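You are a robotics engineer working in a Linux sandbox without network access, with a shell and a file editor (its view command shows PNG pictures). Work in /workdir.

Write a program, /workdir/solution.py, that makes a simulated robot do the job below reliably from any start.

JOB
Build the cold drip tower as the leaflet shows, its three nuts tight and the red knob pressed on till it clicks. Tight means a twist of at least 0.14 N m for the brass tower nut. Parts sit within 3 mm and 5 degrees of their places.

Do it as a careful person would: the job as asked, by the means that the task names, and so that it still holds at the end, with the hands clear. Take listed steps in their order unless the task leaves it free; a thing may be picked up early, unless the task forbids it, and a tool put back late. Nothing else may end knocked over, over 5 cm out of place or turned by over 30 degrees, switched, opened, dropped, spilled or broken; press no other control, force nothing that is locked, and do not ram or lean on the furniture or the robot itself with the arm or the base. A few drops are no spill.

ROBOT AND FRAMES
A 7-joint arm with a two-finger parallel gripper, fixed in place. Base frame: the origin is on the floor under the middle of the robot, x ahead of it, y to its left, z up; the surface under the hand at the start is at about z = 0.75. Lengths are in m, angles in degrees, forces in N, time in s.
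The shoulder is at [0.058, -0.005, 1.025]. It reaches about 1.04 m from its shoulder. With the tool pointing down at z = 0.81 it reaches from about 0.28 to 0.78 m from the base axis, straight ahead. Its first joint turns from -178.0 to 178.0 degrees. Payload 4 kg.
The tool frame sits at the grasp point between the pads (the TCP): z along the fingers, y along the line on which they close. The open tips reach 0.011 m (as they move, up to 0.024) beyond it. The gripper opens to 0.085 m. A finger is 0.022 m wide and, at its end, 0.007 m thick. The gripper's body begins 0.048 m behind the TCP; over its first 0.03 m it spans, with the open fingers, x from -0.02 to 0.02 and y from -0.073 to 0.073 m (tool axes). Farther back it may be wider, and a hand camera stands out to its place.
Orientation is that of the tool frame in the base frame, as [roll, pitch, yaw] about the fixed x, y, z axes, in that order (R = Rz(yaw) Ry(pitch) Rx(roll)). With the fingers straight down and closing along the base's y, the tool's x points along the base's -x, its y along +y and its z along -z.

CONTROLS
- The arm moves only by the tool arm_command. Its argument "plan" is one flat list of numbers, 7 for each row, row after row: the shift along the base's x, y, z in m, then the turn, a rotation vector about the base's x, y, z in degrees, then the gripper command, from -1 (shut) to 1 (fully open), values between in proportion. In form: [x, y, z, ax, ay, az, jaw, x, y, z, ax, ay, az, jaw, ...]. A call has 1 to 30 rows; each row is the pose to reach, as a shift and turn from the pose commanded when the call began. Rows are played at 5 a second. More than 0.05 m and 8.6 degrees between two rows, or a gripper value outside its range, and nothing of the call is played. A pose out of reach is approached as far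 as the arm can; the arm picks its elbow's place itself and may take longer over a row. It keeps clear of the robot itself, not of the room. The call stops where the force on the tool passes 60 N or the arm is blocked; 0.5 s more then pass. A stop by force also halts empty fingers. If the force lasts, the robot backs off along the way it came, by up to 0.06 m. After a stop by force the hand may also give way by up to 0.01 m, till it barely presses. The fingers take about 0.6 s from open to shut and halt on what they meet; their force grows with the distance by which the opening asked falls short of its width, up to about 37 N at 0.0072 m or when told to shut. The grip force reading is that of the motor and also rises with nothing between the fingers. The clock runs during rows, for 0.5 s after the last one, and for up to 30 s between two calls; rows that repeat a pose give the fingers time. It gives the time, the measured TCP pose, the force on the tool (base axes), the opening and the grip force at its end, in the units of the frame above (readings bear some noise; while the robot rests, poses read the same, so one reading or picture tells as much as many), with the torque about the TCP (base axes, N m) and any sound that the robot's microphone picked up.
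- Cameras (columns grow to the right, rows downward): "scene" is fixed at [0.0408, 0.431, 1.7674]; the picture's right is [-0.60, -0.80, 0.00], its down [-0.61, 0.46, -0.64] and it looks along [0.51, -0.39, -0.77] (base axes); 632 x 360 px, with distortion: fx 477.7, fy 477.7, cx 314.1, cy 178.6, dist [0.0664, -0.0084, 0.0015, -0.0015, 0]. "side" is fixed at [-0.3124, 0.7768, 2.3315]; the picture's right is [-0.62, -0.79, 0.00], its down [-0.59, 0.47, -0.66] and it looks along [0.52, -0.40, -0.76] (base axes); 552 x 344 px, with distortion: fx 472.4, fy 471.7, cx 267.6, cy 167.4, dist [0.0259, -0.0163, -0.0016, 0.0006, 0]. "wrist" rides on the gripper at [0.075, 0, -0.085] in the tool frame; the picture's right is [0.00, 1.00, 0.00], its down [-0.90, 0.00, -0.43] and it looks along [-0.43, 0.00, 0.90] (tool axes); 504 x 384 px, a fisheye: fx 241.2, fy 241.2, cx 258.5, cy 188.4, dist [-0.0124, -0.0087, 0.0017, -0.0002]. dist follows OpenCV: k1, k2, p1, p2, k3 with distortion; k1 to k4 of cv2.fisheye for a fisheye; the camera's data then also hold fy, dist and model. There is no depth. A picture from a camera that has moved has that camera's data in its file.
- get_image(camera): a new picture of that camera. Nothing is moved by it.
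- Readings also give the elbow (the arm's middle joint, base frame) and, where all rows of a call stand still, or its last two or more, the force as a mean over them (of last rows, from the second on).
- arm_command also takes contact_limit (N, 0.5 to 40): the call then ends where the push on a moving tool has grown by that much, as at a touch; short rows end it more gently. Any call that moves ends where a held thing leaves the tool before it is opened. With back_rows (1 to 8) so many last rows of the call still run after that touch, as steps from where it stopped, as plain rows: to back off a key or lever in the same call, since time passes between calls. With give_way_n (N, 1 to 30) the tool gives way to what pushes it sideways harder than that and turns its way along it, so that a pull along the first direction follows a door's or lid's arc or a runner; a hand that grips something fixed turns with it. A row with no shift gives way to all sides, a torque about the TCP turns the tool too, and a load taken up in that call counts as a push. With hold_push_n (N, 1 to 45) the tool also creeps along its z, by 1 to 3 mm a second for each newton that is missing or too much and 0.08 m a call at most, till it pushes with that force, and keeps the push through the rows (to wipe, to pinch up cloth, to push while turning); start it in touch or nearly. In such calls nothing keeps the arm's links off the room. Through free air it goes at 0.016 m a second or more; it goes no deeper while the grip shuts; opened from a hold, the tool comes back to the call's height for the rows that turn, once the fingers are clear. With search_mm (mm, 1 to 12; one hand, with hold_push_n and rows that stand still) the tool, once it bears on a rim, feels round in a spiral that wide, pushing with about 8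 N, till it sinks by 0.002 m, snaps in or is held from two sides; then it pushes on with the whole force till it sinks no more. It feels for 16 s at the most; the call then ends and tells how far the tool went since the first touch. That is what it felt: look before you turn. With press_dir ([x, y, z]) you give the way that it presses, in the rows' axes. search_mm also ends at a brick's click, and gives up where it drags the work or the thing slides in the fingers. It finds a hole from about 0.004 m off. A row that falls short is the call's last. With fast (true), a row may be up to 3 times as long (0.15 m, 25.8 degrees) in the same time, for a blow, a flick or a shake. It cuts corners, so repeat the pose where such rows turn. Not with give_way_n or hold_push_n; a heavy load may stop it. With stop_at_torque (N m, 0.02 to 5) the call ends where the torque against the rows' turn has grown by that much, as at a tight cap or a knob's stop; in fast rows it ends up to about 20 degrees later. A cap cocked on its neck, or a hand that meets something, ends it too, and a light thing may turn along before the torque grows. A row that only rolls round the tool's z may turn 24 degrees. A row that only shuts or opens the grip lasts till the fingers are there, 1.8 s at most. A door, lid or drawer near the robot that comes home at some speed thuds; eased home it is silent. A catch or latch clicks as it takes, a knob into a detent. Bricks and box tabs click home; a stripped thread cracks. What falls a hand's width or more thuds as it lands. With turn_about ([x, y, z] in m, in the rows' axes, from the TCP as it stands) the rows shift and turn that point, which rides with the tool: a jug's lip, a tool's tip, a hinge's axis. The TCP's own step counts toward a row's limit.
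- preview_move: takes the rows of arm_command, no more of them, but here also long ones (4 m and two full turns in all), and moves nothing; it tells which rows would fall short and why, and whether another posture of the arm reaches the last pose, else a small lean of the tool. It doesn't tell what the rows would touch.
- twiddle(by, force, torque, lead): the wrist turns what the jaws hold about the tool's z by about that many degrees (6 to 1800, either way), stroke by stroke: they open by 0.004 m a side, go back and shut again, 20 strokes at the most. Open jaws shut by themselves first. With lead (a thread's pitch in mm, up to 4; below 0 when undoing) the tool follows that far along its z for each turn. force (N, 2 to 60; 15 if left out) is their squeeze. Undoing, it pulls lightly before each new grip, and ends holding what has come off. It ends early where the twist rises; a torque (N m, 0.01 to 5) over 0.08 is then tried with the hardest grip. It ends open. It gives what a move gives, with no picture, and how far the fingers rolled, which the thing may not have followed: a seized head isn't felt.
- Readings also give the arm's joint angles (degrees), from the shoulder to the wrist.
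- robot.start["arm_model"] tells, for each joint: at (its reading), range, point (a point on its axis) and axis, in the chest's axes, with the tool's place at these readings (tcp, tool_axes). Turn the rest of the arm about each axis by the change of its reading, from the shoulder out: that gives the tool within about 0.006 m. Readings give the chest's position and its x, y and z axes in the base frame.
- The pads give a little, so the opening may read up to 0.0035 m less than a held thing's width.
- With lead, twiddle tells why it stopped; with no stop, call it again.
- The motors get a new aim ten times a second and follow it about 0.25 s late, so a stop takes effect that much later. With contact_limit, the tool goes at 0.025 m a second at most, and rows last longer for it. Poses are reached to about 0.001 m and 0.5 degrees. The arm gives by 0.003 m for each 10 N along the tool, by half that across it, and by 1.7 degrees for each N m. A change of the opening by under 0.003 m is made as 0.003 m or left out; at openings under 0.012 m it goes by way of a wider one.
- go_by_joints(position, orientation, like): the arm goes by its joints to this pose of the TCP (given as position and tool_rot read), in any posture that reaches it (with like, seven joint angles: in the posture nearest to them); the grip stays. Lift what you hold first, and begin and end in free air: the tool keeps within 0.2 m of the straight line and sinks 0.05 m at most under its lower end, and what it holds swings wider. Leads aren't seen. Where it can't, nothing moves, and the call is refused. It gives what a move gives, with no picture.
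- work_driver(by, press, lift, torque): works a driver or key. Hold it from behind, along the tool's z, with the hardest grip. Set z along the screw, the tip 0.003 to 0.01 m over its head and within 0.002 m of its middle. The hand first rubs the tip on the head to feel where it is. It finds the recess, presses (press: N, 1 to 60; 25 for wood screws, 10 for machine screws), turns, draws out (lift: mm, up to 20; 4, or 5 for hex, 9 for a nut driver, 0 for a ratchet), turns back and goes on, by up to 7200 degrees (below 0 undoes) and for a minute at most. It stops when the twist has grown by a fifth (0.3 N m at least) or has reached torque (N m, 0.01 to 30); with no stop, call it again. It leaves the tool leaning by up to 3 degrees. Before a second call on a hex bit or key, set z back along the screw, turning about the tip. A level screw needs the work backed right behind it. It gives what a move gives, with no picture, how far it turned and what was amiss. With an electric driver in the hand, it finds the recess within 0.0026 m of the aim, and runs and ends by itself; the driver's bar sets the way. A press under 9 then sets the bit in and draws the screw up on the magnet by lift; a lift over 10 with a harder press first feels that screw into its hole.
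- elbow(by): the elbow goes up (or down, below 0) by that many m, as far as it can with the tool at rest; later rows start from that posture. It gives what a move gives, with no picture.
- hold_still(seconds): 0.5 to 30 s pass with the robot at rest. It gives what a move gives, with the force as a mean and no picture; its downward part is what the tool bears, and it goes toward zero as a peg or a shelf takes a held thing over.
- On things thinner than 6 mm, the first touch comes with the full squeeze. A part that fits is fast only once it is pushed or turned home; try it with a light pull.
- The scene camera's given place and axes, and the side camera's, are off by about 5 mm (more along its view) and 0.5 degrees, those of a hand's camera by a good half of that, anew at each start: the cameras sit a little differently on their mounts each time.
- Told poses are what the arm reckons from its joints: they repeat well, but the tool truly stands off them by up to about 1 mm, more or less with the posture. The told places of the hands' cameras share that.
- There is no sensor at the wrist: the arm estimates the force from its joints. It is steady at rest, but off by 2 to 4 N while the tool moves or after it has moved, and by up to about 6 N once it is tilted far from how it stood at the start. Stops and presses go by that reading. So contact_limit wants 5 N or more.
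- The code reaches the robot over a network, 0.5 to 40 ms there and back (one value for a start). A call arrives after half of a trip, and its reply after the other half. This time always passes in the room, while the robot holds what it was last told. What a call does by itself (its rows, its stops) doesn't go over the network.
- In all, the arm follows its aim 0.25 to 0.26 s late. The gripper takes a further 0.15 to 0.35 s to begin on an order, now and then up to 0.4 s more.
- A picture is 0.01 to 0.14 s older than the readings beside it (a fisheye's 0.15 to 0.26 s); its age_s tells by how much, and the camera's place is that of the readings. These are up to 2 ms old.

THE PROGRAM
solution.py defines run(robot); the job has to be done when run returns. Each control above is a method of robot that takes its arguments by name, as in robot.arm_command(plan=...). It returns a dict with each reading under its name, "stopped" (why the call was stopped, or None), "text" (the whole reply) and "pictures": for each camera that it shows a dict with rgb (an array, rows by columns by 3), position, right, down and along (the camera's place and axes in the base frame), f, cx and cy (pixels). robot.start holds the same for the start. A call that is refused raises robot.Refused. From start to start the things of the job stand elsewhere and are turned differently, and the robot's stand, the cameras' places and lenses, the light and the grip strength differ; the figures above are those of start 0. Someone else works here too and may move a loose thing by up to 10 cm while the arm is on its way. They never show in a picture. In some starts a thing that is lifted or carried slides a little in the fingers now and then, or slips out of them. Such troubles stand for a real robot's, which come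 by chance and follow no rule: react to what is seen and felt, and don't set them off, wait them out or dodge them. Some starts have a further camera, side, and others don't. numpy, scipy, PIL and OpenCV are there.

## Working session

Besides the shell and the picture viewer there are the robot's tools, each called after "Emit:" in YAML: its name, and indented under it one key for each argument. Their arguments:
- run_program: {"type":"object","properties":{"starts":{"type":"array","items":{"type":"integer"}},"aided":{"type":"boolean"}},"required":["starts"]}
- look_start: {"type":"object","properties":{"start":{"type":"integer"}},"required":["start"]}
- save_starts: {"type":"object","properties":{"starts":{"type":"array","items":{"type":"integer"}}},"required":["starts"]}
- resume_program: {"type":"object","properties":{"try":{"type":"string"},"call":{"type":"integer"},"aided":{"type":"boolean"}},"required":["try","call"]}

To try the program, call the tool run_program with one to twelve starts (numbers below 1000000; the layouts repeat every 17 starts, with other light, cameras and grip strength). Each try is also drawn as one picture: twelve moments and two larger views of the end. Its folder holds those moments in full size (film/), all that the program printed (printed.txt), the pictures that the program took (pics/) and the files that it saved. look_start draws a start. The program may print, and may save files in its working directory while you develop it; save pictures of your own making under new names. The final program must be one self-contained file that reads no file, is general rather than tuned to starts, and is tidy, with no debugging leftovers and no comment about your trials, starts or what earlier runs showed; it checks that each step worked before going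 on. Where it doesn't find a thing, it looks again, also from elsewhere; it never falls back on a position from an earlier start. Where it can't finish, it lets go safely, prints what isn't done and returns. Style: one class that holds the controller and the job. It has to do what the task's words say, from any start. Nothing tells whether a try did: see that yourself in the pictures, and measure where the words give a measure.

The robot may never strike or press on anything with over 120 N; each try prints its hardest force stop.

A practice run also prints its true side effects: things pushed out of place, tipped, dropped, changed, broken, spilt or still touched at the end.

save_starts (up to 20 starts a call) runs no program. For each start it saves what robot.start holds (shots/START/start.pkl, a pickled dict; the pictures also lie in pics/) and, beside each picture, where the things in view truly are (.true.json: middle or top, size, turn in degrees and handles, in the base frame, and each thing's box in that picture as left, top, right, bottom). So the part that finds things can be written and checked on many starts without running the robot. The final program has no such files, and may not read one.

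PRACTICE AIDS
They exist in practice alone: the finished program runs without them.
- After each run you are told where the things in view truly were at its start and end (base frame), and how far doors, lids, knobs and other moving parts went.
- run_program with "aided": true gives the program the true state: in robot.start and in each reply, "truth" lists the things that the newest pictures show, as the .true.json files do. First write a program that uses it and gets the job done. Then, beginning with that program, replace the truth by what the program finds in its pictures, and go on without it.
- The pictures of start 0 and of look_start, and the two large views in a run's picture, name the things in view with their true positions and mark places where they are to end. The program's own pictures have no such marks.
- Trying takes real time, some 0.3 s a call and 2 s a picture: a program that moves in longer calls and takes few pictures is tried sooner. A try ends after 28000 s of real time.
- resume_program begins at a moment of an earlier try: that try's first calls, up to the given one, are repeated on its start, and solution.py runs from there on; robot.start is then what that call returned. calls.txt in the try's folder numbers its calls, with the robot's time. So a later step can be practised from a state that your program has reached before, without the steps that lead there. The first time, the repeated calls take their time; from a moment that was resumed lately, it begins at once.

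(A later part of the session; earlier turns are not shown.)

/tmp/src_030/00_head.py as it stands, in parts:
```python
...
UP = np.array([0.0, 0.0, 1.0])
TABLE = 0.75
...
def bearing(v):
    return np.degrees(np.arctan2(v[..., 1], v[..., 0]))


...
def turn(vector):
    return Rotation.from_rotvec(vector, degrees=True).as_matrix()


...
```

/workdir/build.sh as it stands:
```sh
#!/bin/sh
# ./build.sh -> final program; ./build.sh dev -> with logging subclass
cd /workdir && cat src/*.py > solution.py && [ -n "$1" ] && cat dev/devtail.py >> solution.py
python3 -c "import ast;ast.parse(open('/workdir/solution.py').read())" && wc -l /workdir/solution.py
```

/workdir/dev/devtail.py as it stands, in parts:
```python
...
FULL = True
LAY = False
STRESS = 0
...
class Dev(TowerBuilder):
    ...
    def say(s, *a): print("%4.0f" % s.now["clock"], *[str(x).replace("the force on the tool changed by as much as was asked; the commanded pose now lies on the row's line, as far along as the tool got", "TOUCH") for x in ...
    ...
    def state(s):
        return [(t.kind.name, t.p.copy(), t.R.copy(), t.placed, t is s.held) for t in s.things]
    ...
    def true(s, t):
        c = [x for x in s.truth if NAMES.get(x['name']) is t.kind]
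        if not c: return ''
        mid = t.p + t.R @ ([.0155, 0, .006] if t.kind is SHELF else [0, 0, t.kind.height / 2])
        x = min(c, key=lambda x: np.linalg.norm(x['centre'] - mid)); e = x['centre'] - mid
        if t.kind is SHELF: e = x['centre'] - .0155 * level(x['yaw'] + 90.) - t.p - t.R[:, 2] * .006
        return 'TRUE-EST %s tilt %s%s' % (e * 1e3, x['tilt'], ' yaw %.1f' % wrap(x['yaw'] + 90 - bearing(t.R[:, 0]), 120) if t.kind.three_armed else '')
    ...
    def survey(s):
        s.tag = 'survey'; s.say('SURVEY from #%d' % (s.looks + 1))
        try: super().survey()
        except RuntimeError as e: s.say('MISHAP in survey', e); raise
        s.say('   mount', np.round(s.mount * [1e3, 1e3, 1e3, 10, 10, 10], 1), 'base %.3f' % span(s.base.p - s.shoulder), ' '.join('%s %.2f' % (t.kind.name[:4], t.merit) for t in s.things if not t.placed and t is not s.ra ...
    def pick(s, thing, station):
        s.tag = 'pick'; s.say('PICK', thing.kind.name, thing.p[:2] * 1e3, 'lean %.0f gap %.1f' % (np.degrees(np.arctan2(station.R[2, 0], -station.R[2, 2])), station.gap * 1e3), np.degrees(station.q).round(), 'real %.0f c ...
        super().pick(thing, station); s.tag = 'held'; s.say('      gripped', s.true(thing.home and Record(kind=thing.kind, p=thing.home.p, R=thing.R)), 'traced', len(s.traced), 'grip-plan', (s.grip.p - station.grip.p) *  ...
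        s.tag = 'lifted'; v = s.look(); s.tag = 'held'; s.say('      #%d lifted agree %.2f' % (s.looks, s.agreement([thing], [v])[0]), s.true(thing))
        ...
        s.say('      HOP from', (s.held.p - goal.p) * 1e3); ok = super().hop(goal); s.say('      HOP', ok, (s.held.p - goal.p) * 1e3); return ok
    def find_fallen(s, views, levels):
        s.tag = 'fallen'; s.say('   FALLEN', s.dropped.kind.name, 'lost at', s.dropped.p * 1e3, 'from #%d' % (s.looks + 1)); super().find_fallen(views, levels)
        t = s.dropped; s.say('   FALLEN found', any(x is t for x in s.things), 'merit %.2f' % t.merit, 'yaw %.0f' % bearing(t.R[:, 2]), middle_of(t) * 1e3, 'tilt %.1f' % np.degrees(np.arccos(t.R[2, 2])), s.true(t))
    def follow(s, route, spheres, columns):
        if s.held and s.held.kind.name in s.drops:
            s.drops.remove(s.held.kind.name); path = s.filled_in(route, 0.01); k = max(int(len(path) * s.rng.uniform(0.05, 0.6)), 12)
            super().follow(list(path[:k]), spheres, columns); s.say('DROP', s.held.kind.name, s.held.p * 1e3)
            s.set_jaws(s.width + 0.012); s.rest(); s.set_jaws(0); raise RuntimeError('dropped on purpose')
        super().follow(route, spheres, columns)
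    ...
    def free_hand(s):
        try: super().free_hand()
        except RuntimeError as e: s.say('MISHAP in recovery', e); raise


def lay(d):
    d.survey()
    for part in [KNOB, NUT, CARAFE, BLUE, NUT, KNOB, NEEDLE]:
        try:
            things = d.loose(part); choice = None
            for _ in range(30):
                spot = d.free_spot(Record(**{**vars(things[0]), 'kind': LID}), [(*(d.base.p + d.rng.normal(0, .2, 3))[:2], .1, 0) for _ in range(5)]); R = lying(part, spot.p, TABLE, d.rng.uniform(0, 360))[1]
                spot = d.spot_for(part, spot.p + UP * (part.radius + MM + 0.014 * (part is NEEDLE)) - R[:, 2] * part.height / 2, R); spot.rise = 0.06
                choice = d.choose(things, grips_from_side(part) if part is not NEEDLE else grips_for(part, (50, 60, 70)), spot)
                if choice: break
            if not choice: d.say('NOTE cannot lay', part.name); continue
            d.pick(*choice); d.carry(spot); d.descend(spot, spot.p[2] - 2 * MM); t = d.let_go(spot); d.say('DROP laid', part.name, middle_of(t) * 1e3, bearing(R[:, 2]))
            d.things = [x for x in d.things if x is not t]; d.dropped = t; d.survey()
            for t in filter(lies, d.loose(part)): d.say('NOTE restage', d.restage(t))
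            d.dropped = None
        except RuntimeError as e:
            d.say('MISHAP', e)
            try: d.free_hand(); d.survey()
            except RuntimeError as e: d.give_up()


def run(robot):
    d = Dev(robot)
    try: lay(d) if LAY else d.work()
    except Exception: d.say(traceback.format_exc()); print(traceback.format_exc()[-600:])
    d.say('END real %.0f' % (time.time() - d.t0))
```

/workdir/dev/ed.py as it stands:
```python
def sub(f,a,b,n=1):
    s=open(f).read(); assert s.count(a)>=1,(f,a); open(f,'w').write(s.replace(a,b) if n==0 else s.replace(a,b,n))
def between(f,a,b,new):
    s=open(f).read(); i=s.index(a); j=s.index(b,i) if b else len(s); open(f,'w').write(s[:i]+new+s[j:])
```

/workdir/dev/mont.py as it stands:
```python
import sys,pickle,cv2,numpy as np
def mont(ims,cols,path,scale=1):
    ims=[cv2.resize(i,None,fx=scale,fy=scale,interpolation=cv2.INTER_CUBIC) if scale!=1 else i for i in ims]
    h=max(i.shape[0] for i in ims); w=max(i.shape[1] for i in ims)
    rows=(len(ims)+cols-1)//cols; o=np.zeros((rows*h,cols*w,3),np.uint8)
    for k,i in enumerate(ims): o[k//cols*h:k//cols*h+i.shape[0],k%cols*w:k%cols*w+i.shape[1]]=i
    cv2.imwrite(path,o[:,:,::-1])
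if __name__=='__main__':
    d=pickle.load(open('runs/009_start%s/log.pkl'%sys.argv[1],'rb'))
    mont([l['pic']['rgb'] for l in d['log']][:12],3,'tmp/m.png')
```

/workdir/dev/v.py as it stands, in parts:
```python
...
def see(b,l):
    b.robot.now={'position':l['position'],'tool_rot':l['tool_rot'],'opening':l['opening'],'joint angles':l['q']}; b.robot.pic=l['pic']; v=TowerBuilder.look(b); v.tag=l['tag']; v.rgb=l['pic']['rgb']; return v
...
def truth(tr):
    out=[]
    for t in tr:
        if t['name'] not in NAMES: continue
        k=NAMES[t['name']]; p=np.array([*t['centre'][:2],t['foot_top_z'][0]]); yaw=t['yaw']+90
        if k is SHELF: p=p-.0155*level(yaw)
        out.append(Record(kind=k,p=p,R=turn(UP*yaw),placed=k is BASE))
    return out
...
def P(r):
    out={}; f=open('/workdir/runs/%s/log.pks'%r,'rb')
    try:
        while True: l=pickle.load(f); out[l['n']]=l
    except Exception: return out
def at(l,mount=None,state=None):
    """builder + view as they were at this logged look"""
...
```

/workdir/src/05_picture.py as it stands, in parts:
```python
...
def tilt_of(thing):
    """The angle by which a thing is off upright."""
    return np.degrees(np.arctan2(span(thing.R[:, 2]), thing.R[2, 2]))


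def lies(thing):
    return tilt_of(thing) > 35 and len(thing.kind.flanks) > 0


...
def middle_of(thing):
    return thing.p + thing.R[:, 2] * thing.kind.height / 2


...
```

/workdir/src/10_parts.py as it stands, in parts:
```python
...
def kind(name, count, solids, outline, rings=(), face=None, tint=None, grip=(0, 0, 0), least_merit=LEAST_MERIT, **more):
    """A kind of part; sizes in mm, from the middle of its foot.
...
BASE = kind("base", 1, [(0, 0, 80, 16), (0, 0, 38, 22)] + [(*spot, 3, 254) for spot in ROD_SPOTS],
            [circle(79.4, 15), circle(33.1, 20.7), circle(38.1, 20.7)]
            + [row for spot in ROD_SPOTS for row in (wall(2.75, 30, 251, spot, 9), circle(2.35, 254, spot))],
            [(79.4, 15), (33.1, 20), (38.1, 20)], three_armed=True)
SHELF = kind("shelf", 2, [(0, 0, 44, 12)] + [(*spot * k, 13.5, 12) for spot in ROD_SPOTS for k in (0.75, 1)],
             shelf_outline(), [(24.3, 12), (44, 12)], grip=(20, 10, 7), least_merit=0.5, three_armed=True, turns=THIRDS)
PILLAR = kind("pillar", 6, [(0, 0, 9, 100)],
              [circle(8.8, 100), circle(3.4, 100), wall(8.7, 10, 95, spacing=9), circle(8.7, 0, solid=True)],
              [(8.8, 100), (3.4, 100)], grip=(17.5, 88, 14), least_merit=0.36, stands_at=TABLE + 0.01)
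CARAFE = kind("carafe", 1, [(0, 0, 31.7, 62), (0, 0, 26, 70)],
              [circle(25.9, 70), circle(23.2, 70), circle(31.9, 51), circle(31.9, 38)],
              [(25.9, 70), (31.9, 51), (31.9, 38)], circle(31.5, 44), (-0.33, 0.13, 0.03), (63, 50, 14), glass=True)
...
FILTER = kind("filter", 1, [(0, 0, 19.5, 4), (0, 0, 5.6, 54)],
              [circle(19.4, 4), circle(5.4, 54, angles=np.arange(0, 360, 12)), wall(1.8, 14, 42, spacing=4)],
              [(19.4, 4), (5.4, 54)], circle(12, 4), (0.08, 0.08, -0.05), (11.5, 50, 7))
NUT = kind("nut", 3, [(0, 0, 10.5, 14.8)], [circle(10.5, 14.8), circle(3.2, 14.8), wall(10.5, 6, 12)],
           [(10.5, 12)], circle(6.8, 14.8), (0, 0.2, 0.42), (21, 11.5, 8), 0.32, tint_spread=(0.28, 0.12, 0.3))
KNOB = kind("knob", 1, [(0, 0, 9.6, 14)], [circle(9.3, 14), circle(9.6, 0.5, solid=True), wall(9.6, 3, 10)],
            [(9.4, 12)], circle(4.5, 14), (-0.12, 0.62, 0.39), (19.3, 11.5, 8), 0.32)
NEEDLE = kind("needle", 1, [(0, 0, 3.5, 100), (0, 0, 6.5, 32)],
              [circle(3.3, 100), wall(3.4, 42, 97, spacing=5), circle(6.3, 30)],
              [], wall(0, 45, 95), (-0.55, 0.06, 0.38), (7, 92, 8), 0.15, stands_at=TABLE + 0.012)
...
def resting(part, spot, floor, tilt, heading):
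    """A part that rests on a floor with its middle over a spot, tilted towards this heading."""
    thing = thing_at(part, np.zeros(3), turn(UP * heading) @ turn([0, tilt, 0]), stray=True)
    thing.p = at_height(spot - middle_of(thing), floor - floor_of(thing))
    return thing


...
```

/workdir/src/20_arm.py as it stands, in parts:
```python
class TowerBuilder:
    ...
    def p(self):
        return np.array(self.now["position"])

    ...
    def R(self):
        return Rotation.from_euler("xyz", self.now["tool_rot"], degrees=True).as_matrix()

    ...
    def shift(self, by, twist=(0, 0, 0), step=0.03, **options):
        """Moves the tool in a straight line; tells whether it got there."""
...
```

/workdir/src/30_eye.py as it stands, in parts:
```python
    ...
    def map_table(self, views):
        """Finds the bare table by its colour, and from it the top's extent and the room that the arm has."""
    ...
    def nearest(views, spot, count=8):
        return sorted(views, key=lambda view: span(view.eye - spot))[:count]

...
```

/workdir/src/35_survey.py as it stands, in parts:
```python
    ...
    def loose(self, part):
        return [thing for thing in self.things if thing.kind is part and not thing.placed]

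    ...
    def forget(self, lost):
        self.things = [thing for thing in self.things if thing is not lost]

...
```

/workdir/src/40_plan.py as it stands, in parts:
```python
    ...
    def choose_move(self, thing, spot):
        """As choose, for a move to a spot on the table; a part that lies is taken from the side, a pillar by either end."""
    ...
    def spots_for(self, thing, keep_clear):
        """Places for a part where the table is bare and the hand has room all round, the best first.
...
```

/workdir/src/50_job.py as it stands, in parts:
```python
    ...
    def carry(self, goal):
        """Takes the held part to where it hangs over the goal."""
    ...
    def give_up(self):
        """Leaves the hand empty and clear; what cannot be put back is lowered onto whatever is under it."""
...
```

```bash
cd /workdir && cat src/50_job.py
```

```text
    # ------------------------------------------------------------------ handling parts

    def pick(self, thing, station):
        """Takes a part, after looking from close by that it is still there."""
        part, grip = thing.kind, station.grip
        thing.home = self.spot_for(part, thing.p, thing.R)
        thing.R = station.R @ grip.R.T
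        self.set_jaws(part.width + PICK_SPARE)
        self.travel(station.q)
        self.move(station.p + UP * station.rise, station.R)
        self.before = [self.overviews[-1], self.overview()]
        if self.align([thing], [self.look()]) < (LEAST_MERIT if lies(thing) else CLOSE_MERIT):
            self.decoys.append(thing)
            raise RuntimeError("the %s is not where it was seen" % part.name)
        p, R = thing.p + thing.R @ grip.p, thing.R @ grip.R
        self.move(p + UP * (station.rise - 0.01), R)
        self.ease_to(p + UP * 4 * MM)
        if self.align([thing], [self.look()]) < LEAST_MERIT:
            raise RuntimeError("the %s is not between the fingers" % part.name)
        self.move(thing.p + thing.R @ grip.p, thing.R @ grip.R)
        if lies(thing):
            self.shift(-UP * 3 * MM, step=0.5 * MM, contact_limit=5)
        self.set_jaws(0)
        if abs(self.width - part.width) > 4.5 * MM:
            raise RuntimeError("the fingers did not close on the %s" % part.name)
        view = self.look()
        if part.three_armed:
            self.search([thing], [view], *SHELF_PLAY)
        self.fit([[thing]], [view], ON_TABLE / [2, 2, 1, 1, 1, 1])
        thing.home.p, self.held = thing.p, thing
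        self.note_grip()
        self.trace_load(view)
        if not self.shift(UP * station.rise):
            raise RuntimeError("the %s could not be lifted" % part.name)

    def ease_to(self, p):
        """Goes to a place that should be free, slowly enough to stop at a touch."""
        if not any(self.move(p, step=5 * MM, contact_limit=10) for _ in range(2)):
            raise RuntimeError("the hand met something on its way")

    def line_up(self, goal, height, aside=np.zeros(3), yaw=0.0):
        """Brings the held part into the attitude of the goal and over it, with its foot at this height."""
        part = self.held
        R = squared(part.R, goal.R)
        if part.kind.three_armed:
            R = turn(UP * (wrap(bearing(goal.R[:, 0]) - bearing(R[:, 0]), 120) + yaw)) @ R
        self.line = goal.p + aside
        if not self.move(at_height(self.line, height) + R @ self.grip.p, R @ self.grip.R):
            raise RuntimeError("the %s could not be lined up" % part.kind.name)

    def carry(self, goal):
        """Takes the held part to where it hangs over the goal."""
        part = self.held.kind
        station = self.stations(part, goal, [self.grip], PLACE_SPARE, self.columns(goal.around))[0]
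        if station.gap < -MM:
            raise RuntimeError("the %s sits badly in the fingers" % part.name)
        self.travel(station.q)
        self.line_up(goal, goal.p[2] + goal.rise)

    def descend(self, goal, lowest):
        """Lowers the held part, edging towards its line, till it touches or is this low; slowly where it may touch."""
        part, rows = self.held, []
        z, off = part.p[2], (self.line - part.p)[:2]
        while z > lowest and len(rows) < 30:
            likely = z < goal.p[2] + 0.012 or -0.018 < z - goal.entry < 0.008 or goal.rise < 0.05
            z = max(z - (2 * MM if likely else 5 * MM), lowest)
            rows.append([*off * min(0.5, MM / (span(off) + 1e-9)), z - part.p[2], 0, 0, 0])
        if rows:
            self.play(rows, contact_limit=7)
            self.check_hold()

    def bear_down(self, **options):
        self.play([np.zeros(6)] * 4, hold_push_n=8, press_dir=[0, 0, -1], **options)
        self.check_hold()

    def coax(self, goal, seated):
        """Pushes on a part that bears short of its place, then feels for the hole; tells whether it sank."""
        part, sunk = self.held, self.held.p[2] - 1.2 * MM
        self.bear_down()
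        for _ in range(2):
            if part.p[2] > max(sunk, seated):
                self.bear_down(search_mm=4)
                self.line_up(goal, part.p[2] + MM, (part.p - goal.p) / 2)
        return part.p[2] < sunk

    def hop(self, goal):
        """Lifts a part that has caught on a rod and tries it at places round about; tells whether it sank."""
        stuck = self.held.p[2]
        on_tip = stuck > goal.entry - 4 * MM
        middle = (self.line if on_tip else self.held.p) - goal.p
        for count, offset in enumerate(HOPS if on_tip else 0.7 * HOPS[:12]):
            self.line_up(goal, stuck + 3 * MM, middle + offset, (0, 0.8, -0.8)[count % 3])
            self.descend(goal, stuck - 5 * MM)
            if stuck - 3 * MM < self.held.p[2] and abs(self.held.p[2] - stuck) > 0.7 * MM:
                self.descend(goal, stuck - 5 * MM)
            if self.held.p[2] < stuck - 3 * MM:
                return True
        self.line_up(goal, stuck + MM, middle)
        return False

    def sink(self, goal):
        """Lowers the held part to its place by touch; tells whether it got there."""
        part, seat, depth = self.held, goal.p[2], goal.entry - goal.p[2]
        seated = seat + np.clip(depth / 4, MM, 3 * MM) if depth else np.inf
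        self.descend(goal, goal.entry + 5 * MM)
        while part.p[2] > seat + MM:
            before = part.p[2]
            self.descend(goal, seat - 4 * MM)
            if part.p[2] > max(before - 1.5 * MM, seat + MM):
                on_rod = part.kind in (PILLAR, SHELF) and part.p[2] > seated
                if not (on_rod and self.hop(goal) or self.coax(goal, np.inf if on_rod else seated)):
                    break
        near_enough = seat + np.clip(depth / 3, 2 * MM, 5 * MM)
        if part.p[2] > near_enough:
            self.find_in_hand(self.look())
        return not depth or part.p[2] < near_enough and span(part.p - goal.p) < 7 * MM

    def check_hold(self):
        if self.width < self.held.kind.width - 5 * MM:
            raise RuntimeError("the %s has left the fingers" % self.held.kind.name)

    def let_go(self, goal):
        """Opens the fingers a little and draws them up and clear."""
        part, self.held = self.held, None
        part.p, part.R = goal.p, squared(part.R, goal.R)
        self.set_jaws(part.kind.width + PLACE_SPARE + MM)
        clear = max(goal.p[2] + goal.rise, part.p[2] + part.kind.height + 0.02)
        if not self.shift(UP * (clear + tip_reach(self.width) + 0.005 - self.p[2]), step=0.015):
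            raise RuntimeError("the hand could not leave the %s" % part.kind.name)
        return part

    def put_down(self, spot):
        self.carry(spot)
        self.find_in_hand(self.look())
        self.line_up(spot, spot.p[2] + spot.rise - 4 * MM)
        if not self.sink(spot):
            raise RuntimeError("the %s could not be put down" % self.held.kind.name)
        thing = self.let_go(spot)
        if self.align([thing], [self.look()]) < LEAST_MERIT:
            raise RuntimeError("the %s does not stand where it was put" % thing.kind.name)

    def restage(self, thing, keep_clear=()):
        """Moves a part to a free spot within easy reach; tells whether the hand could get at it."""
        for spot in self.spots_for(thing, keep_clear):
            choice = self.choose_move(thing, spot)
            if choice:
                self.pick(*choice)
                self.put_down(spot)
                return True
        return False

    # ------------------------------------------------------------------ the job

    def rod_distances(self):
        return span(self.base.p + ROD_CIRCLE * level(THIRDS) @ self.base.R.T - self.shoulder)

    def draw_base_in(self):
        """Drags the base a stretch nearer, unless the hand can already stand upright over each of its rods."""
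        if self.rod_distances().max() < FARTHEST_ROD:
            self.rods = ROD_CIRCLE * level(THIRDS[np.argsort(-self.rod_distances())])
            return
        haul = next((haul for haul in self.hauls() if self.station_for_haul(haul).gap > 4 * MM), None)
        if not haul or self.drags >= 8:
            raise RuntimeError("the base stands too far off")
        if not all(self.restage(thing, haul.lane) for thing in haul.in_way):
            raise RuntimeError("the way for the base cannot be cleared")
        self.drags += 1
        self.drag(haul, self.station_for_haul(haul))

    def drag(self, haul, station):
        """Drags the base by a rod, and looks where it ended."""
        self.set_jaws(ROD.width + ROD_SPARE)
        self.travel(station.q)
        self.move(station.p + UP * station.rise, station.R)
        if self.agreement([self.base], [self.look()])[0] < LEAST_MERIT / 2:
            raise RuntimeError("the base is no longer where it was seen")
        self.ease_to(station.p)
        self.set_jaws(0)
        if self.width < ROD.width / 3:
            raise RuntimeError("the fingers did not close on the rod")
        try:
            self.shift(haul.shift, step=5 * MM, contact_limit=40)
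        finally:
            way = at_height(self.p - station.p, 0)
            veer = wrap(bearing(haul.shift) - bearing(haul.rod - self.base.p))
            swing = turn(UP * veer * (1 - np.exp(-span(way) / 0.12)))
            self.put_tower(haul.rod + way + swing @ (self.base.p - haul.rod), swing @ self.base.R)
        self.set_jaws(ROD.width + ROD_SPARE)
        self.shift(UP * station.rise, step=0.015)
        self.find_tower(self.views_of_tower())

    def fetch(self, task):
        """Takes a part for this step in a grip that suits its place in the tower; one that lies is first stood up."""
        grips = grips_for(task.kind, task.leans, task.offsets)
        for thing in filter(lies, self.loose(task.kind) * 3):
            self.restage(thing)
        for _ in range(3):
            things = [thing for thing in self.loose(task.kind) if not lies(thing)]
            things = [thing for thing in things if thing.stray] or things
            if not things:
                raise RuntimeError("no %s is to be had" % task.kind.name)
            choice = self.choose(things, grips, self.seat_of(task))
            if choice:
                return self.pick(*choice)
            nearest = min(things, key=lambda thing: span(thing.p - self.shoulder))
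            if not (task.kind in ON_THE_TABLE or nearest.stray) or not self.restage(nearest):
                break
        raise RuntimeError("there is no grip that gets the %s to its place" % task.kind.name)

    def look_down_on(self, spot):
        """A view of the tower from above, with nothing of the hand before it."""
        heading = bearing(spot - self.shoulder)
        views = self.tour([(at_height(spot - 0.06 * level(heading), self.tower_top() + 0.06), heading, 0)])
        return views[0] if views else self.look()

    def sight_tower(self, view, support):
        """Follows the tower, and the part in it that matters now, as far as they show past the hand's load."""
        if self.agreement(self.tower(), [view])[0] < LEAST_MERIT / 2:
            raise RuntimeError("the tower is no longer where it was seen")
        self.fit([self.tower()], [view], ON_TABLE / 6, (1.5, 1.25))
        self.fit([[support]], [view], ON_TABLE / 12, (1.25,))

    def install(self, task):
        """Sets the held part into the tower; one that the tower holds fast is taken to be on."""
        self.carry(self.seat_of(task))
        for _ in range(3):
            view = self.look()
            self.sight_tower(view, self.seat_of(task).support)
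            self.find_in_hand(view)
            goal = self.seat_of(task)
            self.line_up(goal, goal.p[2] + goal.rise - 3 * MM)
            self.sounds = ""
            if self.sink(goal) or not self.draw_out(goal):
                break
        else:
            raise RuntimeError("the %s does not go into its place" % task.kind.name)
        if task.kind is NUT:
            self.tighten()
            goal.p[2] = NUT_HOME
        if task.kind is KNOB:
            self.press_on()
            goal.p[2] = KNOB_HOME
        self.held.placed = True
        self.inspect(self.let_go(goal))

    def draw_out(self, goal):
        """Lifts the held part off the tower again; where it is held fast it is set back, and that is told."""
        start = self.p
        if self.shift(UP * (goal.p[2] + goal.rise - self.held.p[2]), step=5 * MM, contact_limit=14):
            return True
        self.move(start, step=3 * MM, contact_limit=25)
        return False

    def inspect(self, part):
        """Looks that a part sits in its place, and notes how the tower stands now."""
        views = [self.look_down_on(self.base.p)]
        if self.align(self.tower(), views, 10 * MM) < 1.6 * LEAST_MERIT or self.align([part], views, 2 * MM) < CLOSE_MERIT:
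            views = self.views_of_tower()
            self.find_tower(views)
            if self.align([part], views, 2 * MM) < LEAST_MERIT:
                self.forget(part)
                self.dropped = part
                raise RuntimeError("the %s is not in its place" % part.kind.name)

    def tighten(self):
        """Runs the nut down its thread and pulls it tight; notes it if that fails."""
        rolled = 0
        for _ in range(6):
            self.take(self.robot.twiddle(by=1800, force=20, torque=NUT_TORQUE, lead=NUT_PITCH))
            rolled += self.now["fingers rolled"]
            if self.now["stopped"]:
                break
        self.jaw = 2 * self.width / FULL_WIDTH - 1
        if "torque asked for" not in (self.now["stopped"] or ""):
            self.faults.append("a nut did not get tight")
        elif rolled < NUT_LEAST_TURN:
            self.faults.append("a nut got tight before it was down")

    def press_on(self):
        """Presses the knob harder and harder till it clicks."""
        for force in (15, 25, 35, 45):
            if "snap" not in self.sounds:
                self.play([np.zeros(6)] * 10, hold_push_n=force, press_dir=[0, 0, -1])
        if "snap" not in self.sounds:
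            self.faults.append("the knob did not click")

    def rise_clear(self):
        """Lifts the hand and its load straight up over what stands right by it."""
        spheres, columns = self.load_shape(), self.columns()
        lowest = self.p[2] + (spheres[:, :3] @ self.R[2] - spheres[:, 3]).min()
        beside = span(columns[:, :2] - self.p[:2]) < columns[:, 2] + 0.05
        self.shift(UP * max(columns[beside, 3].max(initial=TABLE) + 0.015 - lowest, 0), step=0.012)

    def free_hand(self):
        """Gets the hand clear after a mishap, and puts back what it holds."""
        self.rest()
        if self.held and self.width < self.held.kind.width - 5 * MM:
            self.forget(self.held)
            self.dropped, self.held = self.held, None
        if not self.held and self.jaw < -0.99:
            self.set_jaws(self.width + PLACE_SPARE)
        self.rise_clear()
        if self.held:
            self.put_down(self.held.home)

    def give_up(self):
        """Leaves the hand empty and clear; what cannot be put back is lowered onto whatever is under it."""
        with contextlib.suppress(*self.mishaps):
            self.free_hand()
        if self.held:
            with contextlib.suppress(*self.mishaps):
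                self.shift(UP * (TABLE - self.held.p[2]), step=5 * MM, contact_limit=8)
            with contextlib.suppress(*self.mishaps):
                self.let_go(self.spot_for(self.held.kind, self.held.p, self.held.R))

    def next_job(self):
        """Does the next thing that is to be done."""
        if not self.first_views:
            self.survey()
        elif self.rods is None:
            self.draw_base_in()
        else:
            task = STEPS[len(self.tower()) - 1]
            self.fetch(task)
            self.install(task)

    def work(self):
        """Goes through the leaflet; after a mishap it looks again and tries anew."""
        failures = 0
        while len(self.tower()) <= len(STEPS) and failures < 9:
            try:
                if failures:
                    self.free_hand()
                    self.survey()
                self.next_job()
                failures = 0
            except self.mishaps as mishap:
                print("Mishap:", mishap)
                failures += 1
        if failures:
            self.give_up()
        self.faults += ["the %s is not in" % task.kind.name for task in STEPS[max(len(self.tower()) - 1, 0):]]
        print("Not done: " + "; ".join(self.faults) if self.faults else "The tower is built.")


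def run(robot):
    TowerBuilder(robot).work()
```

```bash
cd /workdir && cat dev/v.py dev/ed.py dev/brief.sh && ls runs | tail -30 && df -h . | tail -1
```

```text
import sys,pickle,glob,os,time
sys.path.insert(0,'/workdir/dev')
from mont import mont
exec(compile(''.join(open(f).read() for f in sorted(glob.glob('/workdir/src/*.py'))).replace('"name": name,','"name": name, "pieces": outline,'),'src','exec'))
np.set_printoptions(suppress=True,linewidth=200,precision=2)
M0=np.r_[np.array([2.29,1.63,-9.11])*1e-3,[-.24,-.06,-.08]]
START=pickle.load(open('/workdir/shots/0/start.pkl','rb'))
class Fake:
    start=START; Refused=KeyError
    def hold_still(s,**k): return s.now
    def get_image(s,**k): return {'pictures':{'wrist':s.pic}}
def builder(m=np.zeros(6)):
    b=TowerBuilder(Fake()); b.mount=np.array(m); return b
def see(b,l):
    b.robot.now={'position':l['position'],'tool_rot':l['tool_rot'],'opening':l['opening'],'joint angles':l['q']}; b.robot.pic=l['pic']; v=TowerBuilder.look(b); v.tag=l['tag']; v.rgb=l['pic']['rgb']; return v
def L(r):
    d=pickle.load(open('/workdir/runs/%s/log.pkl'%r,'rb')); return d['log'] if isinstance(d,dict) else d
SETS=['009_start%d'%i for i in range(9)]+['021_start%d'%i for i in (0,17,9,10,11,12,13,14,15,16)]
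NAMES={'tower base':BASE,'wooden pillar':PILLAR,'ring shelf':SHELF,'banded carafe':CARAFE,'carafe funnel':FUNNEL,'amber grounds glass':AMBER,'steel filter':FILTER,'spreader dish':DISH,'blue water glass':BLUE,'valve needle':NEEDLE,'wooden lid':LID}
def truth(tr):
    out=[]
    for t in tr:
        if t['name'] not in NAMES: continue
        k=NAMES[t['name']]; p=np.array([*t['centre'][:2],t['foot_top_z'][0]]); yaw=t['yaw']+90
        if k is SHELF: p=p-.0155*level(yaw)
        out.append(Record(kind=k,p=p,R=turn(UP*yaw),placed=k is BASE))
    return out
def truth0(r):
    import json
    n=int(r.split('start')[1])%17
    d=json.load(open(glob.glob('/workdir/shots/%d/pics/*scene.true.json'%n)[0])); 
    return truth(d if isinstance(d,list) else d['things'])
def draw(b,v,things,s=3,col=(255,0,255)):
    im=cv2.resize(v.rgb,None,fx=s,fy=s,interpolation=cv2.INTER_CUBIC)
    for t in things:
        P,uv,n,f=trace(v,joint_outline([t]),t.p[None],np.eye(3)[None]); ok=f[0]&b.in_sight(v,P[0],uv[0],[t])
        for x in uv[0][ok]: cv2.circle(im,tuple(int(round(c)) for c in (x+.5)*s-.5),1,col,-1)
    return im
def zoom(b,v,t,size=330,things=None,margin=1.25):
    c=t.p+t.R[:,2]*t.kind.height*.6; uv=project(v,c); r=max(t.kind.radius,t.kind.height*.45)*margin/np.linalg.norm(c-v.eye)*241
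    s=size/(2*r); A=np.array([[s,0,size/2-s*uv[0]],[0,s,size/2-s*uv[1]]]); im=cv2.warpAffine(v.rgb,A,(size,size),flags=cv2.INTER_CUBIC)
    for t in things or [t]:
        P,uv,n,f=trace(v,joint_outline([t]),t.p[None],np.eye(3)[None]); ok=f[0]&b.in_sight(v,P[0],uv[0],[t])
        for x in uv[0][ok]@A[:,:2].T+A[:,2]: cv2.circle(im,tuple(int(round(c)) for c in x),1,(255,0,255),-1)
    return im
KN={k.name:k for k in [BASE,PILLAR,NEEDLE,RACK,*ON_THE_TABLE]}
def P(r):
    out={}; f=open('/workdir/runs/%s/log.pks'%r,'rb')
    try:
        while True: l=pickle.load(f); out[l['n']]=l
    except Exception: return out
def at(l,mount=None,state=None):
    """builder + view as they were at this logged look"""
    b=builder(l['mount'] if mount is None else mount); b.things=[Record(kind=KN[n],p=p.copy(),R=R.copy(),placed=pl) for n,p,R,pl,h in (state or l)['things']]
    for t,x in zip(b.things,(state or l)['things']):
        if x[4]: b.held=t; b.grip=Record(p=l['grip'][0],R=l['grip'][1],cost=0); b.traced=l.get('traced')
        if t.kind is BASE: b.base=t
        if t.kind is RACK: b.rack=t
    return b,see(b,l)
def sub(f,a,b,n=1):
    s=open(f).read(); assert s.count(a)>=1,(f,a); open(f,'w').write(s.replace(a,b) if n==0 else s.replace(a,b,n))
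def between(f,a,b,new):
    s=open(f).read(); i=s.index(a); j=s.index(b,i) if b else len(s); open(f,'w').write(s[:i]+new+s[j:])
#!/bin/sh
grep -E "DROP|FALLEN|MISHAP|PICK|HOP|sink|NOTE|DRAG" runs/$1/dev.txt | cut -c1-140 | sed 's/ *real.*//; s/PICK \(.*\) \[.*\] lean \(.*\) gap.*/PICK \1 \2/; s/ F \[.*//; s/; the commanded.*//' | awk '{printf "%s%s", ($2=="PICK"||$2=="DROP"||$2=="FALLEN"?"\n":" |"), $0}' | tr -s ' '; echo
024_start21
024_start23
024_start25
024_start26
024_start27
024_start31
024_start34
024_start36
024_start46
025_start0
026_start40
026_start41
026_start43
026_start49
026_start53
026_start63
027_start28
027_start30
027_start33
027_start38
028_start35
028_start37
029_start45
029_start47
030_start54
030_start55
030_start58
030_start62
030_start64
030_start67
/dev/vda        252G  1.9G   80G   3% /
```

```bash
cd /workdir && python3 - <<'E'
exec(open('dev/ed.py').read())
f='dev/devtail.py'
between(f,"    def find_fallen(s, views, levels):","    def follow(",'''    def find_fallen(s, overview):
        s.tag = 'fallen'; d = s.dropped; s.say('   FALLEN', d and (d.kind.name, (d.p * 1e3).round()), 'from #%d' % (s.looks + 1))
        raw = lambda x: np.uint8(np.clip(np.exp(x) - 12, 0, 255).round())
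        pickle.dump(dict(n=s.looks, overview=raw(overview), first=raw(s.first_overview), before=[raw(x) for x in s.before], top=np.packbits(s.top), shape=s.top.shape, things=s.state(), stray=[t.stray for t in s.things],
                         dropped=d and (d.kind.name, d.p, d.R), scene={k: v for k, v in s.robot.start['pictures']['scene'].items() if k != 'rgb'}, mount=s.mount, first_things=[(t.kind.name, t.p, t.R) for t in s.first_things], firsts=len(s.first_views)), open('fallen%d.pkl' % s.looks, 'wb'))
        super().find_fallen(overview)
    def changed_places(s, overview):
        c = super().changed_places(overview); s.say('      changed', *[x[:2] * 1e3 for x in c]); return c
    def readings(s, part, spot, views):
        t0 = time.process_time(); r = list(super().readings(part, spot, views))
        s.say('      readings', part.name, '%.0fs' % (time.process_time() - t0), *['| %.2f t%.0f h%.0f %s' % (t.merit, tilt_of(t), bearing(t.R[:, 2]), (middle_of(t) * 1e3).round()) for t in r]); return r
    def look_for(s, parts, spot):
        s.say('   LOOKFOR', [p.name for p in parts], spot[:2] * 1e3, 'from #%d' % (s.looks + 1)); ok = super().look_for(parts, spot); t = s.things[-1]
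        if ok: s.say('   FALLEN found', t.kind.name, 'merit %.2f' % t.merit, 'yaw %.0f' % bearing(t.R[:, 2]), middle_of(t) * 1e3, 'tilt %.1f' % tilt_of(t), s.true(t))
        return ok
    def restage(s, thing, keep_clear=()):
        s.say('   NOTE restage', thing.kind.name, 'tilt %.0f' % tilt_of(thing)); ok = super().restage(thing, keep_clear); s.say('   NOTE restaged', ok, 'tilt %.0f' % tilt_of(thing), thing.p * 1e3); return ok
''')
between(f,"def lay(d):","def run(robot)",'''def lay(d):
    """drop parts from carrying height over the table, recover them"""
    d.survey()
    for part in LAY:
        failures, dropped = 0, False
        while failures < 3:
            try:
                if failures: d.free_hand(); d.survey()
                if not dropped:
                    things = [t for t in d.loose(part) if not lies(t)]
                    if not things: break
                    t = things[d.rng.integers(len(things))]
                    for _ in range(20):
                        spot = d.spots_for(t, [(*(d.base.p + d.rng.normal(0, .25, 3))[:2], .08, 0) for _ in range(5)])[0]
                        choice = d.choose_move(t, spot)
                        if choice: break
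                    if not choice: d.say('NOTE cannot take', part.name); break
                    d.pick(*choice); dropped = True; d.shift(UP * d.rng.uniform(0.05, 0.25)); d.drops = [part.name]; d.carry(spot)
                for thing in filter(lies, d.loose(part) * 3): d.restage(thing)
                d.say('NOTE recovered', part.name, [round(tilt_of(t)) for t in d.loose(part)]); break
            except RuntimeError as e:
                d.say('MISHAP', e); failures += 1
        else:
            d.dropped = None; d.give_up()


''')
sub(f,"LAY = False","LAY = []")
sub('dev/v.py',"out.append(Record(kind=k,p=p,R=turn(UP*yaw),placed=k is BASE))","out.append(Record(kind=k,p=p,R=turn(UP*yaw),placed=k is BASE,stray=False))")
sub('dev/v.py',"R=R.copy(),placed=pl)","R=R.copy(),placed=pl,stray=False,merit=0)")
E
grep -n "DROP" runs/030_start6[24]/dev.txt | head; grep -E "MISHAP|PICK" runs/030_start62/dev.txt | cut -c1-130 | tail -40
```

```text
  76 PICK carafe [ 249.2 -429.5] lean -5 gap 12.0 [-66.  36.  -0.  92.   0.  57.   1.] real 81 call 58
 137 PICK funnel [  79.5 -395.4] lean -5 gap 12.0 [-87.  33.  -0. 110.   0.  43.   2.] real 124 call 87
 178 PICK pillar [ 504. -111.] lean 58 gap 12.0 [ 20.  32.   1. 136. -77. -54.  13.] real 153 call 115
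 239 PICK pillar [ 555.1 -120.8] lean 58 gap 12.0 [ 12.  32.   2. 135. -57. -50.  11.] real 196 call 148
 607 PICK pillar [ 494.5 -160.1] lean 58 gap 12.0 [ 13.  32.   1. 137. -75. -54.  13.] real 640 call 455
 668 PICK shelf [ 690.3 -360.5] lean 0 gap 12.0 [-31.  67.  -0.  34.   0.  79. 114.] real 702 call 493
 722 PICK amber glass [ 310.3 -526.4] lean 0 gap 12.0 [-65.  47.  -0.  70.   0.  63.  -0.] real 755 call 530
 759 PICK filter [ 203.5 -846.3] lean 45 gap 12.0 [-81.  59.   0.  63.  -2.  13.   3.] real 788 call 560
 796 PICK filter [ 282.3 -533.4] lean 0 gap 12.0 [-67.  46.  -0.  72.   0.  62.   1.] real 814 call 588
 832 PICK dish [ 409.1 -571.2] lean 0 gap 12.0 [-59.  62.  -0.  46.   0.  72. -21.] real 846 call 616
 865 PICK pillar [ 485.2 -209.1] lean 25 gap 12.0 [-25.  17.   3. 120.  -6.  17.   7.] real 877 call 644
1026 PICK pillar [ 545.6 -169.9] lean 25 gap 12.0 [-22.  23.  -9. 112.  25.  23. -36.] real 1458 call 774
1064 PICK pillar [ 536.3 -219. ] lean 25 gap 12.0 [-27.  23.  -5. 111.  14.  22. -19.] real 1521 call 803
1101 PICK shelf [ 794.  -122.2] lean 15 gap 12.0 [-12.  60.   0.  51. -12.  58.  46.] real 1610 call 832
1137 PICK nut [ 194.3 -569.2] lean 0 gap 12.0 [-77.  49.  -0.  73.   0.  58.   2.] real 1654 call 861
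1153 MISHAP stopped in row 4: the held thing left the tool; the commanded pose is now the measured one
1245 PICK nut [  86.  -588.4] lean 0 gap 12.0 [-88.  50.  -0.  72.   0.  58.  48.] real 1743 call 937
1452 PICK nut [ 273.  -685.1] lean 0 gap 12.0 [-73.  73.   0.  19.  -0.  88.  43.] real 2449 call 969
1469 MISHAP stopped in row 4: the held thing left the tool; the commanded pose is now the measured one
1563 MISHAP no nut is to be had
1663 MISHAP there is no grip that gets the nut to its place
1751 PICK nut [ 283.7 -505.6] lean -43 gap 12.0 [-83.  76.  -0.  28. -28. 109. -37.] real 2696 call 1157
1775 MISHAP stopped in row 5: the held thing left the tool; the commanded pose is now the measured one
1873 PICK nut [ 189.1 -587.9] lean -9 gap 12.0 [-78.  39.   3. 101. -21.  18. 143.] real 2792 call 1236
1906 MISHAP the nut has left the fingers
2002 PICK nut [ 498.8 -440.1] lean 0 gap 12.0 [-45.  54.  -0.  63.   0.  63. -45.] real 2896 call 1322
2216 MISHAP no nut is to be had
2304 MISHAP no nut is to be had
2426 MISHAP no nut is to be had
2521 PICK nut [ 189.1 -573.9] lean 0 gap 12.0 [-77.  50.  -0.  72.   0.  58.  47.] real 3640 call 1542
2536 MISHAP stopped in row 2: the held thing left the tool; the commanded pose is now the measured one
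2631 PICK nut [ 180.8 -575.4] lean 0 gap 12.0 [-78.  50.  -0.  72.   0.  58. -47.] real 3736 call 1613
2850 PICK blue glass [  -3.3 -475.1] lean 10 gap 12.0 [-94.  30.  -2. 103.  12.  42. -56.] real 4235 call 1651
2888 PICK needle [ 501.3 -261.1] lean 0 gap 12.0 [-31.  33.   0.  83.  -0.  63. -44.] real 4276 call 1681
2921 PICK lid [ 356.1 -651.8] lean 10 gap 12.0 [-62.  63.  -0.  43.   8.  67. -50.] real 4309 call 1709
2960 PICK knob [ 488.6 -404.6] lean 0 gap 12.0 [-43.  50.  -0.  72.   0.  58. -47.] real 4348 call 1738
```

```bash
cd /workdir && sed -i 's/^LAY = .*/LAY = [NUT, FILTER, KNOB, NUT, SHELF, PILLAR]/; s/^FULL = .*/FULL = False/' dev/devtail.py && ./build.sh dev
```

```text
1794 /workdir/solution.py
```

Emit:
run_program:
  starts: [1,2]
  aided: true

```text
start 1: the program ran to its end; ended at 81 s after 75 calls; force stops 0; side effects: none; picture: runs/031_start1/film.png
truly, at the start (base frame, m): tower base middle [0.412, -0.451, 0.877], turned -137.0 degrees; wooden pillar middle [0.508, -0.149, 0.81], turned -154.0 degrees; wooden pillar middle [0.531, -0.195, 0.81], turned -154.0 degrees; wooden pillar middle [0.463, -0.17, 0.81], turned -154.0 degrees; ring shelf middle [0.648, -0.103, 0.756], turned 121.0 degrees; wooden pillar middle [0.486, -0.217, 0.81], turned -154.0 degrees; wooden pillar middle [0.418, -0.192, 0.81], turned -154.0 degrees; wooden pillar middle [0.441, -0.239, 0.81], turned -154.0 degrees; ring shelf middle [0.751, -0.413, 0.756], turned 118.0 degrees; banded carafe middle [0.591, -0.329, 0.785], turned -173.0 degrees; carafe funnel middle [0.103, -0.537, 0.758], turned 0.0 degrees; amber grounds glass middle [0.197, -0.344, 0.781], turned 110.0 degrees; steel filter middle [0.184, -0.805, 0.777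], turned 146.0 degrees; spreader dish middle [0.236, -0.477, 0.757], turned -180.0 degrees; blue water glass middle [-0.046, -0.575, 0.789], turned -129.0 degrees; valve needle middle [0.386, -0.236, 0.812], turned -154.0 degrees
truly, at the end (base frame, m): tower base middle [0.412, -0.451, 0.877], turned -137.0 degrees; wooden pillar middle [0.508, -0.149, 0.81], turned -154.0 degrees; wooden pillar middle [0.531, -0.195, 0.81], turned -154.0 degrees; wooden pillar middle [0.463, -0.17, 0.81], turned -154.0 degrees; ring shelf middle [0.648, -0.103, 0.756], turned 121.0 degrees; wooden pillar middle [0.486, -0.217, 0.81], turned -154.0 degrees; wooden pillar middle [0.418, -0.192, 0.81], turned -154.0 degrees; wooden pillar middle [0.441, -0.239, 0.81], turned -154.0 degrees; ring shelf middle [0.751, -0.413, 0.756], turned 118.0 degrees; banded carafe middle [0.591, -0.329, 0.785], turned -173.0 degrees; carafe funnel middle [0.103, -0.537, 0.758], turned 0.0 degrees; amber grounds glass middle [0.197, -0.344, 0.781], turned 110.0 degrees; steel filter middle [0.184, -0.805, 0.777], turned 146.0 degrees; spreader dish middle [0.236, -0.477, 0.757], turned -180.0 degrees; blue water glass middle [-0.046, -0.575, 0.789], turned -129.0 degrees; valve needle middle [0.386, -0.236, 0.812], turned -154.0 degrees
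Traceback (most recent call last):
  File "solution.py", line 1792, in run
    try: lay(d) if LAY else d.work()
         ~~~^^^
  File "solution.py", line 1777, in lay
    spot = d.spots_for(t, [(*(d.base.p + d.rng.normal(0, .25, 3))[:2], .08, 0) for _ in range(5)])[0]
           ~~~~~~~~~~~^^^^^^^^^^^^^^^^^^^^^^^^^^^^^^^^^^^^^^^^^^^^^^^^^^^^^^^^^^^^^^^^^^^^^^^^^^^^
  File "solution.py", line 1253, in spots_for
    for side in (180, 130, -130, 90, -90) * lies(thing):
                ~~~~~~~~~~~~~~~~~~~~~~~~~~^~~~~~~~~~~~~
TypeError: can't multiply sequence by non-int of type 'numpy.bool'

start 2: the program ran to its end; ended at 78 s after 76 calls; force stops 0; side effects: none; picture: runs/031_start2/film.png
truly, at the start (base frame, m): tower base middle [0.747, 0.028, 0.877], turned -111.0 degrees; wooden pillar middle [0.487, 0.226, 0.81], turned -75.0 degrees; wooden pillar middle [0.537, 0.24, 0.81], turned -75.0 degrees; wooden pillar middle [0.5, 0.178, 0.81], turned -75.0 degrees; ring shelf middle [0.589, 0.352, 0.756], turned 4.0 degrees; wooden pillar middle [0.55, 0.191, 0.81], turned -75.0 degrees; wooden pillar middle [0.513, 0.13, 0.81], turned -75.0 degrees; wooden pillar middle [0.563, 0.143, 0.81], turned -75.0 degrees; ring shelf middle [0.833, 0.229, 0.756], turned 171.0 degrees; banded carafe middle [0.425, -0.127, 0.785], turned -85.0 degrees; carafe funnel middle [0.567, -0.035, 0.758], turned 65.0 degrees; amber grounds glass middle [0.722, -0.182, 0.781], turned 13.0 degrees; steel filter middle [0.454, -0.377, 0.777], turned -158.0 degrees; spreader dish middle [0.461, -0.462, 0.757], turned 90.0 degrees; blue water glass middle [0.674, -0.452, 0.789], turned -4.0 degrees; valve needle middle [0.55, 0.09, 0.812], turned -75.0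 degrees
truly, at the end (base frame, m): tower base middle [0.747, 0.028, 0.877], turned -111.0 degrees; wooden pillar middle [0.487, 0.226, 0.81], turned -75.0 degrees; wooden pillar middle [0.537, 0.24, 0.81], turned -75.0 degrees; wooden pillar middle [0.5, 0.178, 0.81], turned -75.0 degrees; ring shelf middle [0.589, 0.352, 0.756], turned 4.0 degrees; wooden pillar middle [0.55, 0.191, 0.81], turned -75.0 degrees; wooden pillar middle [0.513, 0.13, 0.81], turned -75.0 degrees; wooden pillar middle [0.563, 0.143, 0.81], turned -75.0 degrees; ring shelf middle [0.833, 0.229, 0.756], turned 171.0 degrees; banded carafe middle [0.425, -0.127, 0.785], turned -85.0 degrees; carafe funnel middle [0.567, -0.035, 0.758], turned 65.0 degrees; amber grounds glass middle [0.722, -0.182, 0.781], turned 13.0 degrees; steel filter middle [0.454, -0.377, 0.777], turned -158.0 degrees; spreader dish middle [0.461, -0.462, 0.757], turned 90.0 degrees; blue water glass middle [0.674, -0.452, 0.789], turned -4.0 degrees; valve needle middle [0.55, 0.09, 0.812], turned -75.0 degrees
Traceback (most recent call last):
  File "solution.py", line 1792, in run
    try: lay(d) if LAY else d.work()
         ~~~^^^
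  File "solution.py", line 1777, in lay
    spot = d.spots_for(t, [(*(d.base.p + d.rng.normal(0, .25, 3))[:2], .08, 0) for _ in range(5)])[0]
           ~~~~~~~~~~~^^^^^^^^^^^^^^^^^^^^^^^^^^^^^^^^^^^^^^^^^^^^^^^^^^^^^^^^^^^^^^^^^^^^^^^^^^^^
  File "solution.py", line 1253, in spots_for
    for side in (180, 130, -130, 90, -90) * lies(thing):
                ~~~~~~~~~~~~~~~~~~~~~~~~~~^~~~~~~~~~~~~
TypeError: can't multiply sequence by non-int of type 'numpy.bool'
```

```bash
cd /workdir && python3 - <<'E'
exec(open('dev/ed.py').read())
sub('src/05_picture.py',"return tilt_of(thing) > 35 and len(thing.kind.flanks) > 0","return bool(tilt_of(thing) > 35 and thing.kind.flanks)")
E
cat > dev/t50.py <<'E'
exec(open('/workdir/dev/v.py').read())
log=P('031_start1'); last=log[max(log)]
b,v=at(last); views=[see(b,l) for l in log.values()]
b.things=[t for t in b.things]
print([(t.kind.name) for t in b.things])
b.base=[t for t in b.things if t.kind is BASE][0]
b.things+= [t for t in truth(last['truth']) if t.kind not in (BASE,PILLAR)]
b.map_table(views); b.first_views=views; b.first_things=list(b.things); b.surveys=1
for part in (NUT,FILTER,KNOB,SHELF,PILLAR,NEEDLE,CARAFE):
    for tilt in (0,*part.tilts):
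        t=resting(part,np.array([.35,-.62,TABLE]),TABLE,tilt,40.); b.things.append(t); t0=time.time()
        for k,spot in enumerate(b.spots_for(t,())):
            c=b.choose_move(t,spot)
            if c: break
        print(part.name,tilt,k,c and (c[1].gap*1e3,np.degrees(c[1].q).round(),c[1].grip.p*1e3),'%.1fs'%(time.time()-t0)); b.forget(t)
t0=time.time()
for t in b.readings(NUT,np.array([.35,-.62,TABLE]),b.nearest(views,np.array([.35,-.62,TABLE]),3)): print(t.merit,tilt_of(t))
print(time.time()-t0)
E
python3 dev/t50.py
```

```text
['base', 'pillar', 'pillar', 'pillar', 'pillar', 'pillar', 'pillar']
nut 0 0 (np.float64(12.0), array([-65.,  64.,  -0.,  39.,   0.,  76.,   0.]), array([ 0.  ,  0.  , 28.37])) 0.2s
nut 51 0 (np.float64(12.0), array([-58.,  59.,  -0.,  54.,  17.,  63.,  87.]), array([-10.51,   0.  ,  25.73])) 0.7s
nut 90 0 (np.float64(9.541181847453117), array([-53.,  67.,  -0.,  39.,  26.,  79.,  88.]), array([-19.19,   0.  ,  19.95])) 0.3s
nut 180 1 (np.float64(12.0), array([-85.,  70.,   0.,  43., -45.,  80., -66.]), array([-18.07,   0.  , -13.07])) 0.2s
filter 0 0 (np.float64(12.0), array([-65.,  63.,   0.,  36.,  -0.,  82.,   0.]), array([ 0.  ,  0.  , 68.14])) 0.2s
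filter 106 1 (np.float64(12.0), array([-63.,  63.,  -0.,  42.,   0.,  75., 103.]), array([-20.17,   0.  ,  43.22])) 0.3s
knob 0 0 (np.float64(12.0), array([-65.,  64.,  -0.,  40.,   0.,  76.,   0.]), array([ 0.  ,  0.  , 28.45])) 0.2s
knob 90 0 (np.float64(9.70318354666233), array([-53.,  67.,  -0.,  39.,  26.,  79.,  88.]), array([-20.16,   0.  ,  19.4 ])) 0.3s
knob 180 1 (np.float64(12.0), array([-85.,  70.,   0.,  43., -45.,  80., -66.]), array([-17.92,   0.  , -13.92])) 0.2s
shelf 0 0 (np.float64(12.0), array([-68.,  67.,  -0.,  35.,   0.,  79.,  18.]), array([17.  , 29.44, 27.92])) 0.1s
pillar 0 0 (np.float64(12.0), array([-65.,  47.,  -0.,  64.,   0.,  54.,   0.]), array([-2.85,  0.  , 98.64])) 0.1s
pillar 90 0 (np.float64(12.0), array([-62.,  62.,  -0.,  42.,   5.,  74., 101.]), array([-19.68,   0.  ,  56.72])) 0.3sTraceback (most recent call last):
  File "/workdir/dev/t50.py", line 12, in <module>
    for k,spot in enumerate(b.spots_for(t,())):
                            ~~~~~~~~~~~^^^^^^
  File "src", line 1252, in spots_for
  File "src", line 1030, in holder
AttributeError: 'NoneType' object has no attribute 'p'
```

```bash
cd /workdir && sed -i 's/^b.map_table(views);/b.find_rack(views); b.things.append(b.rack); b.map_table(views);/' dev/t50.py && python3 dev/t50.py | tail -12 && ./build.sh dev
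```

```text
shelf 0 0 (np.float64(12.0), array([-68.,  67.,  -0.,  35.,   0.,  79.,  18.]), array([17.  , 29.44, 27.92])) 0.2s
pillar 0 0 (np.float64(12.0), array([-65.,  47.,  -0.,  64.,   0.,  54.,   0.]), array([-2.85,  0.  , 98.64])) 0.1s
pillar 90 0 (np.float64(12.0), array([-62.,  62.,  -0.,  42.,   5.,  74., 101.]), array([-19.68,   0.  ,  56.72])) 0.4s
needle 0 0 None 0.1s
needle 92 1 (np.float64(12.0), array([-65.,  64.,  -0.,  40.,   0.,  76., 105.]), array([-22.39,   0.  ,  54.22])) 0.8s
carafe 0 0 (np.float64(12.0), array([-65.,  63.,   0.,  36.,  -0.,  82.,   0.]), array([ 0.  ,  0.  , 54.58])) 0.2s
carafe 90 0 (np.float64(12.0), array([-53.,  65.,  -0.,  39.,  26.,  81.,  89.]), array([-4.15,  0.  , 41.94])) 0.7s
0.021252539229080658 0.0
-0.006874907537934294 50.99999999999999
0.2473171533076077 89.99999999999999
0.16308081691444265 180.0
0.5340347290039062
1794 /workdir/solution.py
```

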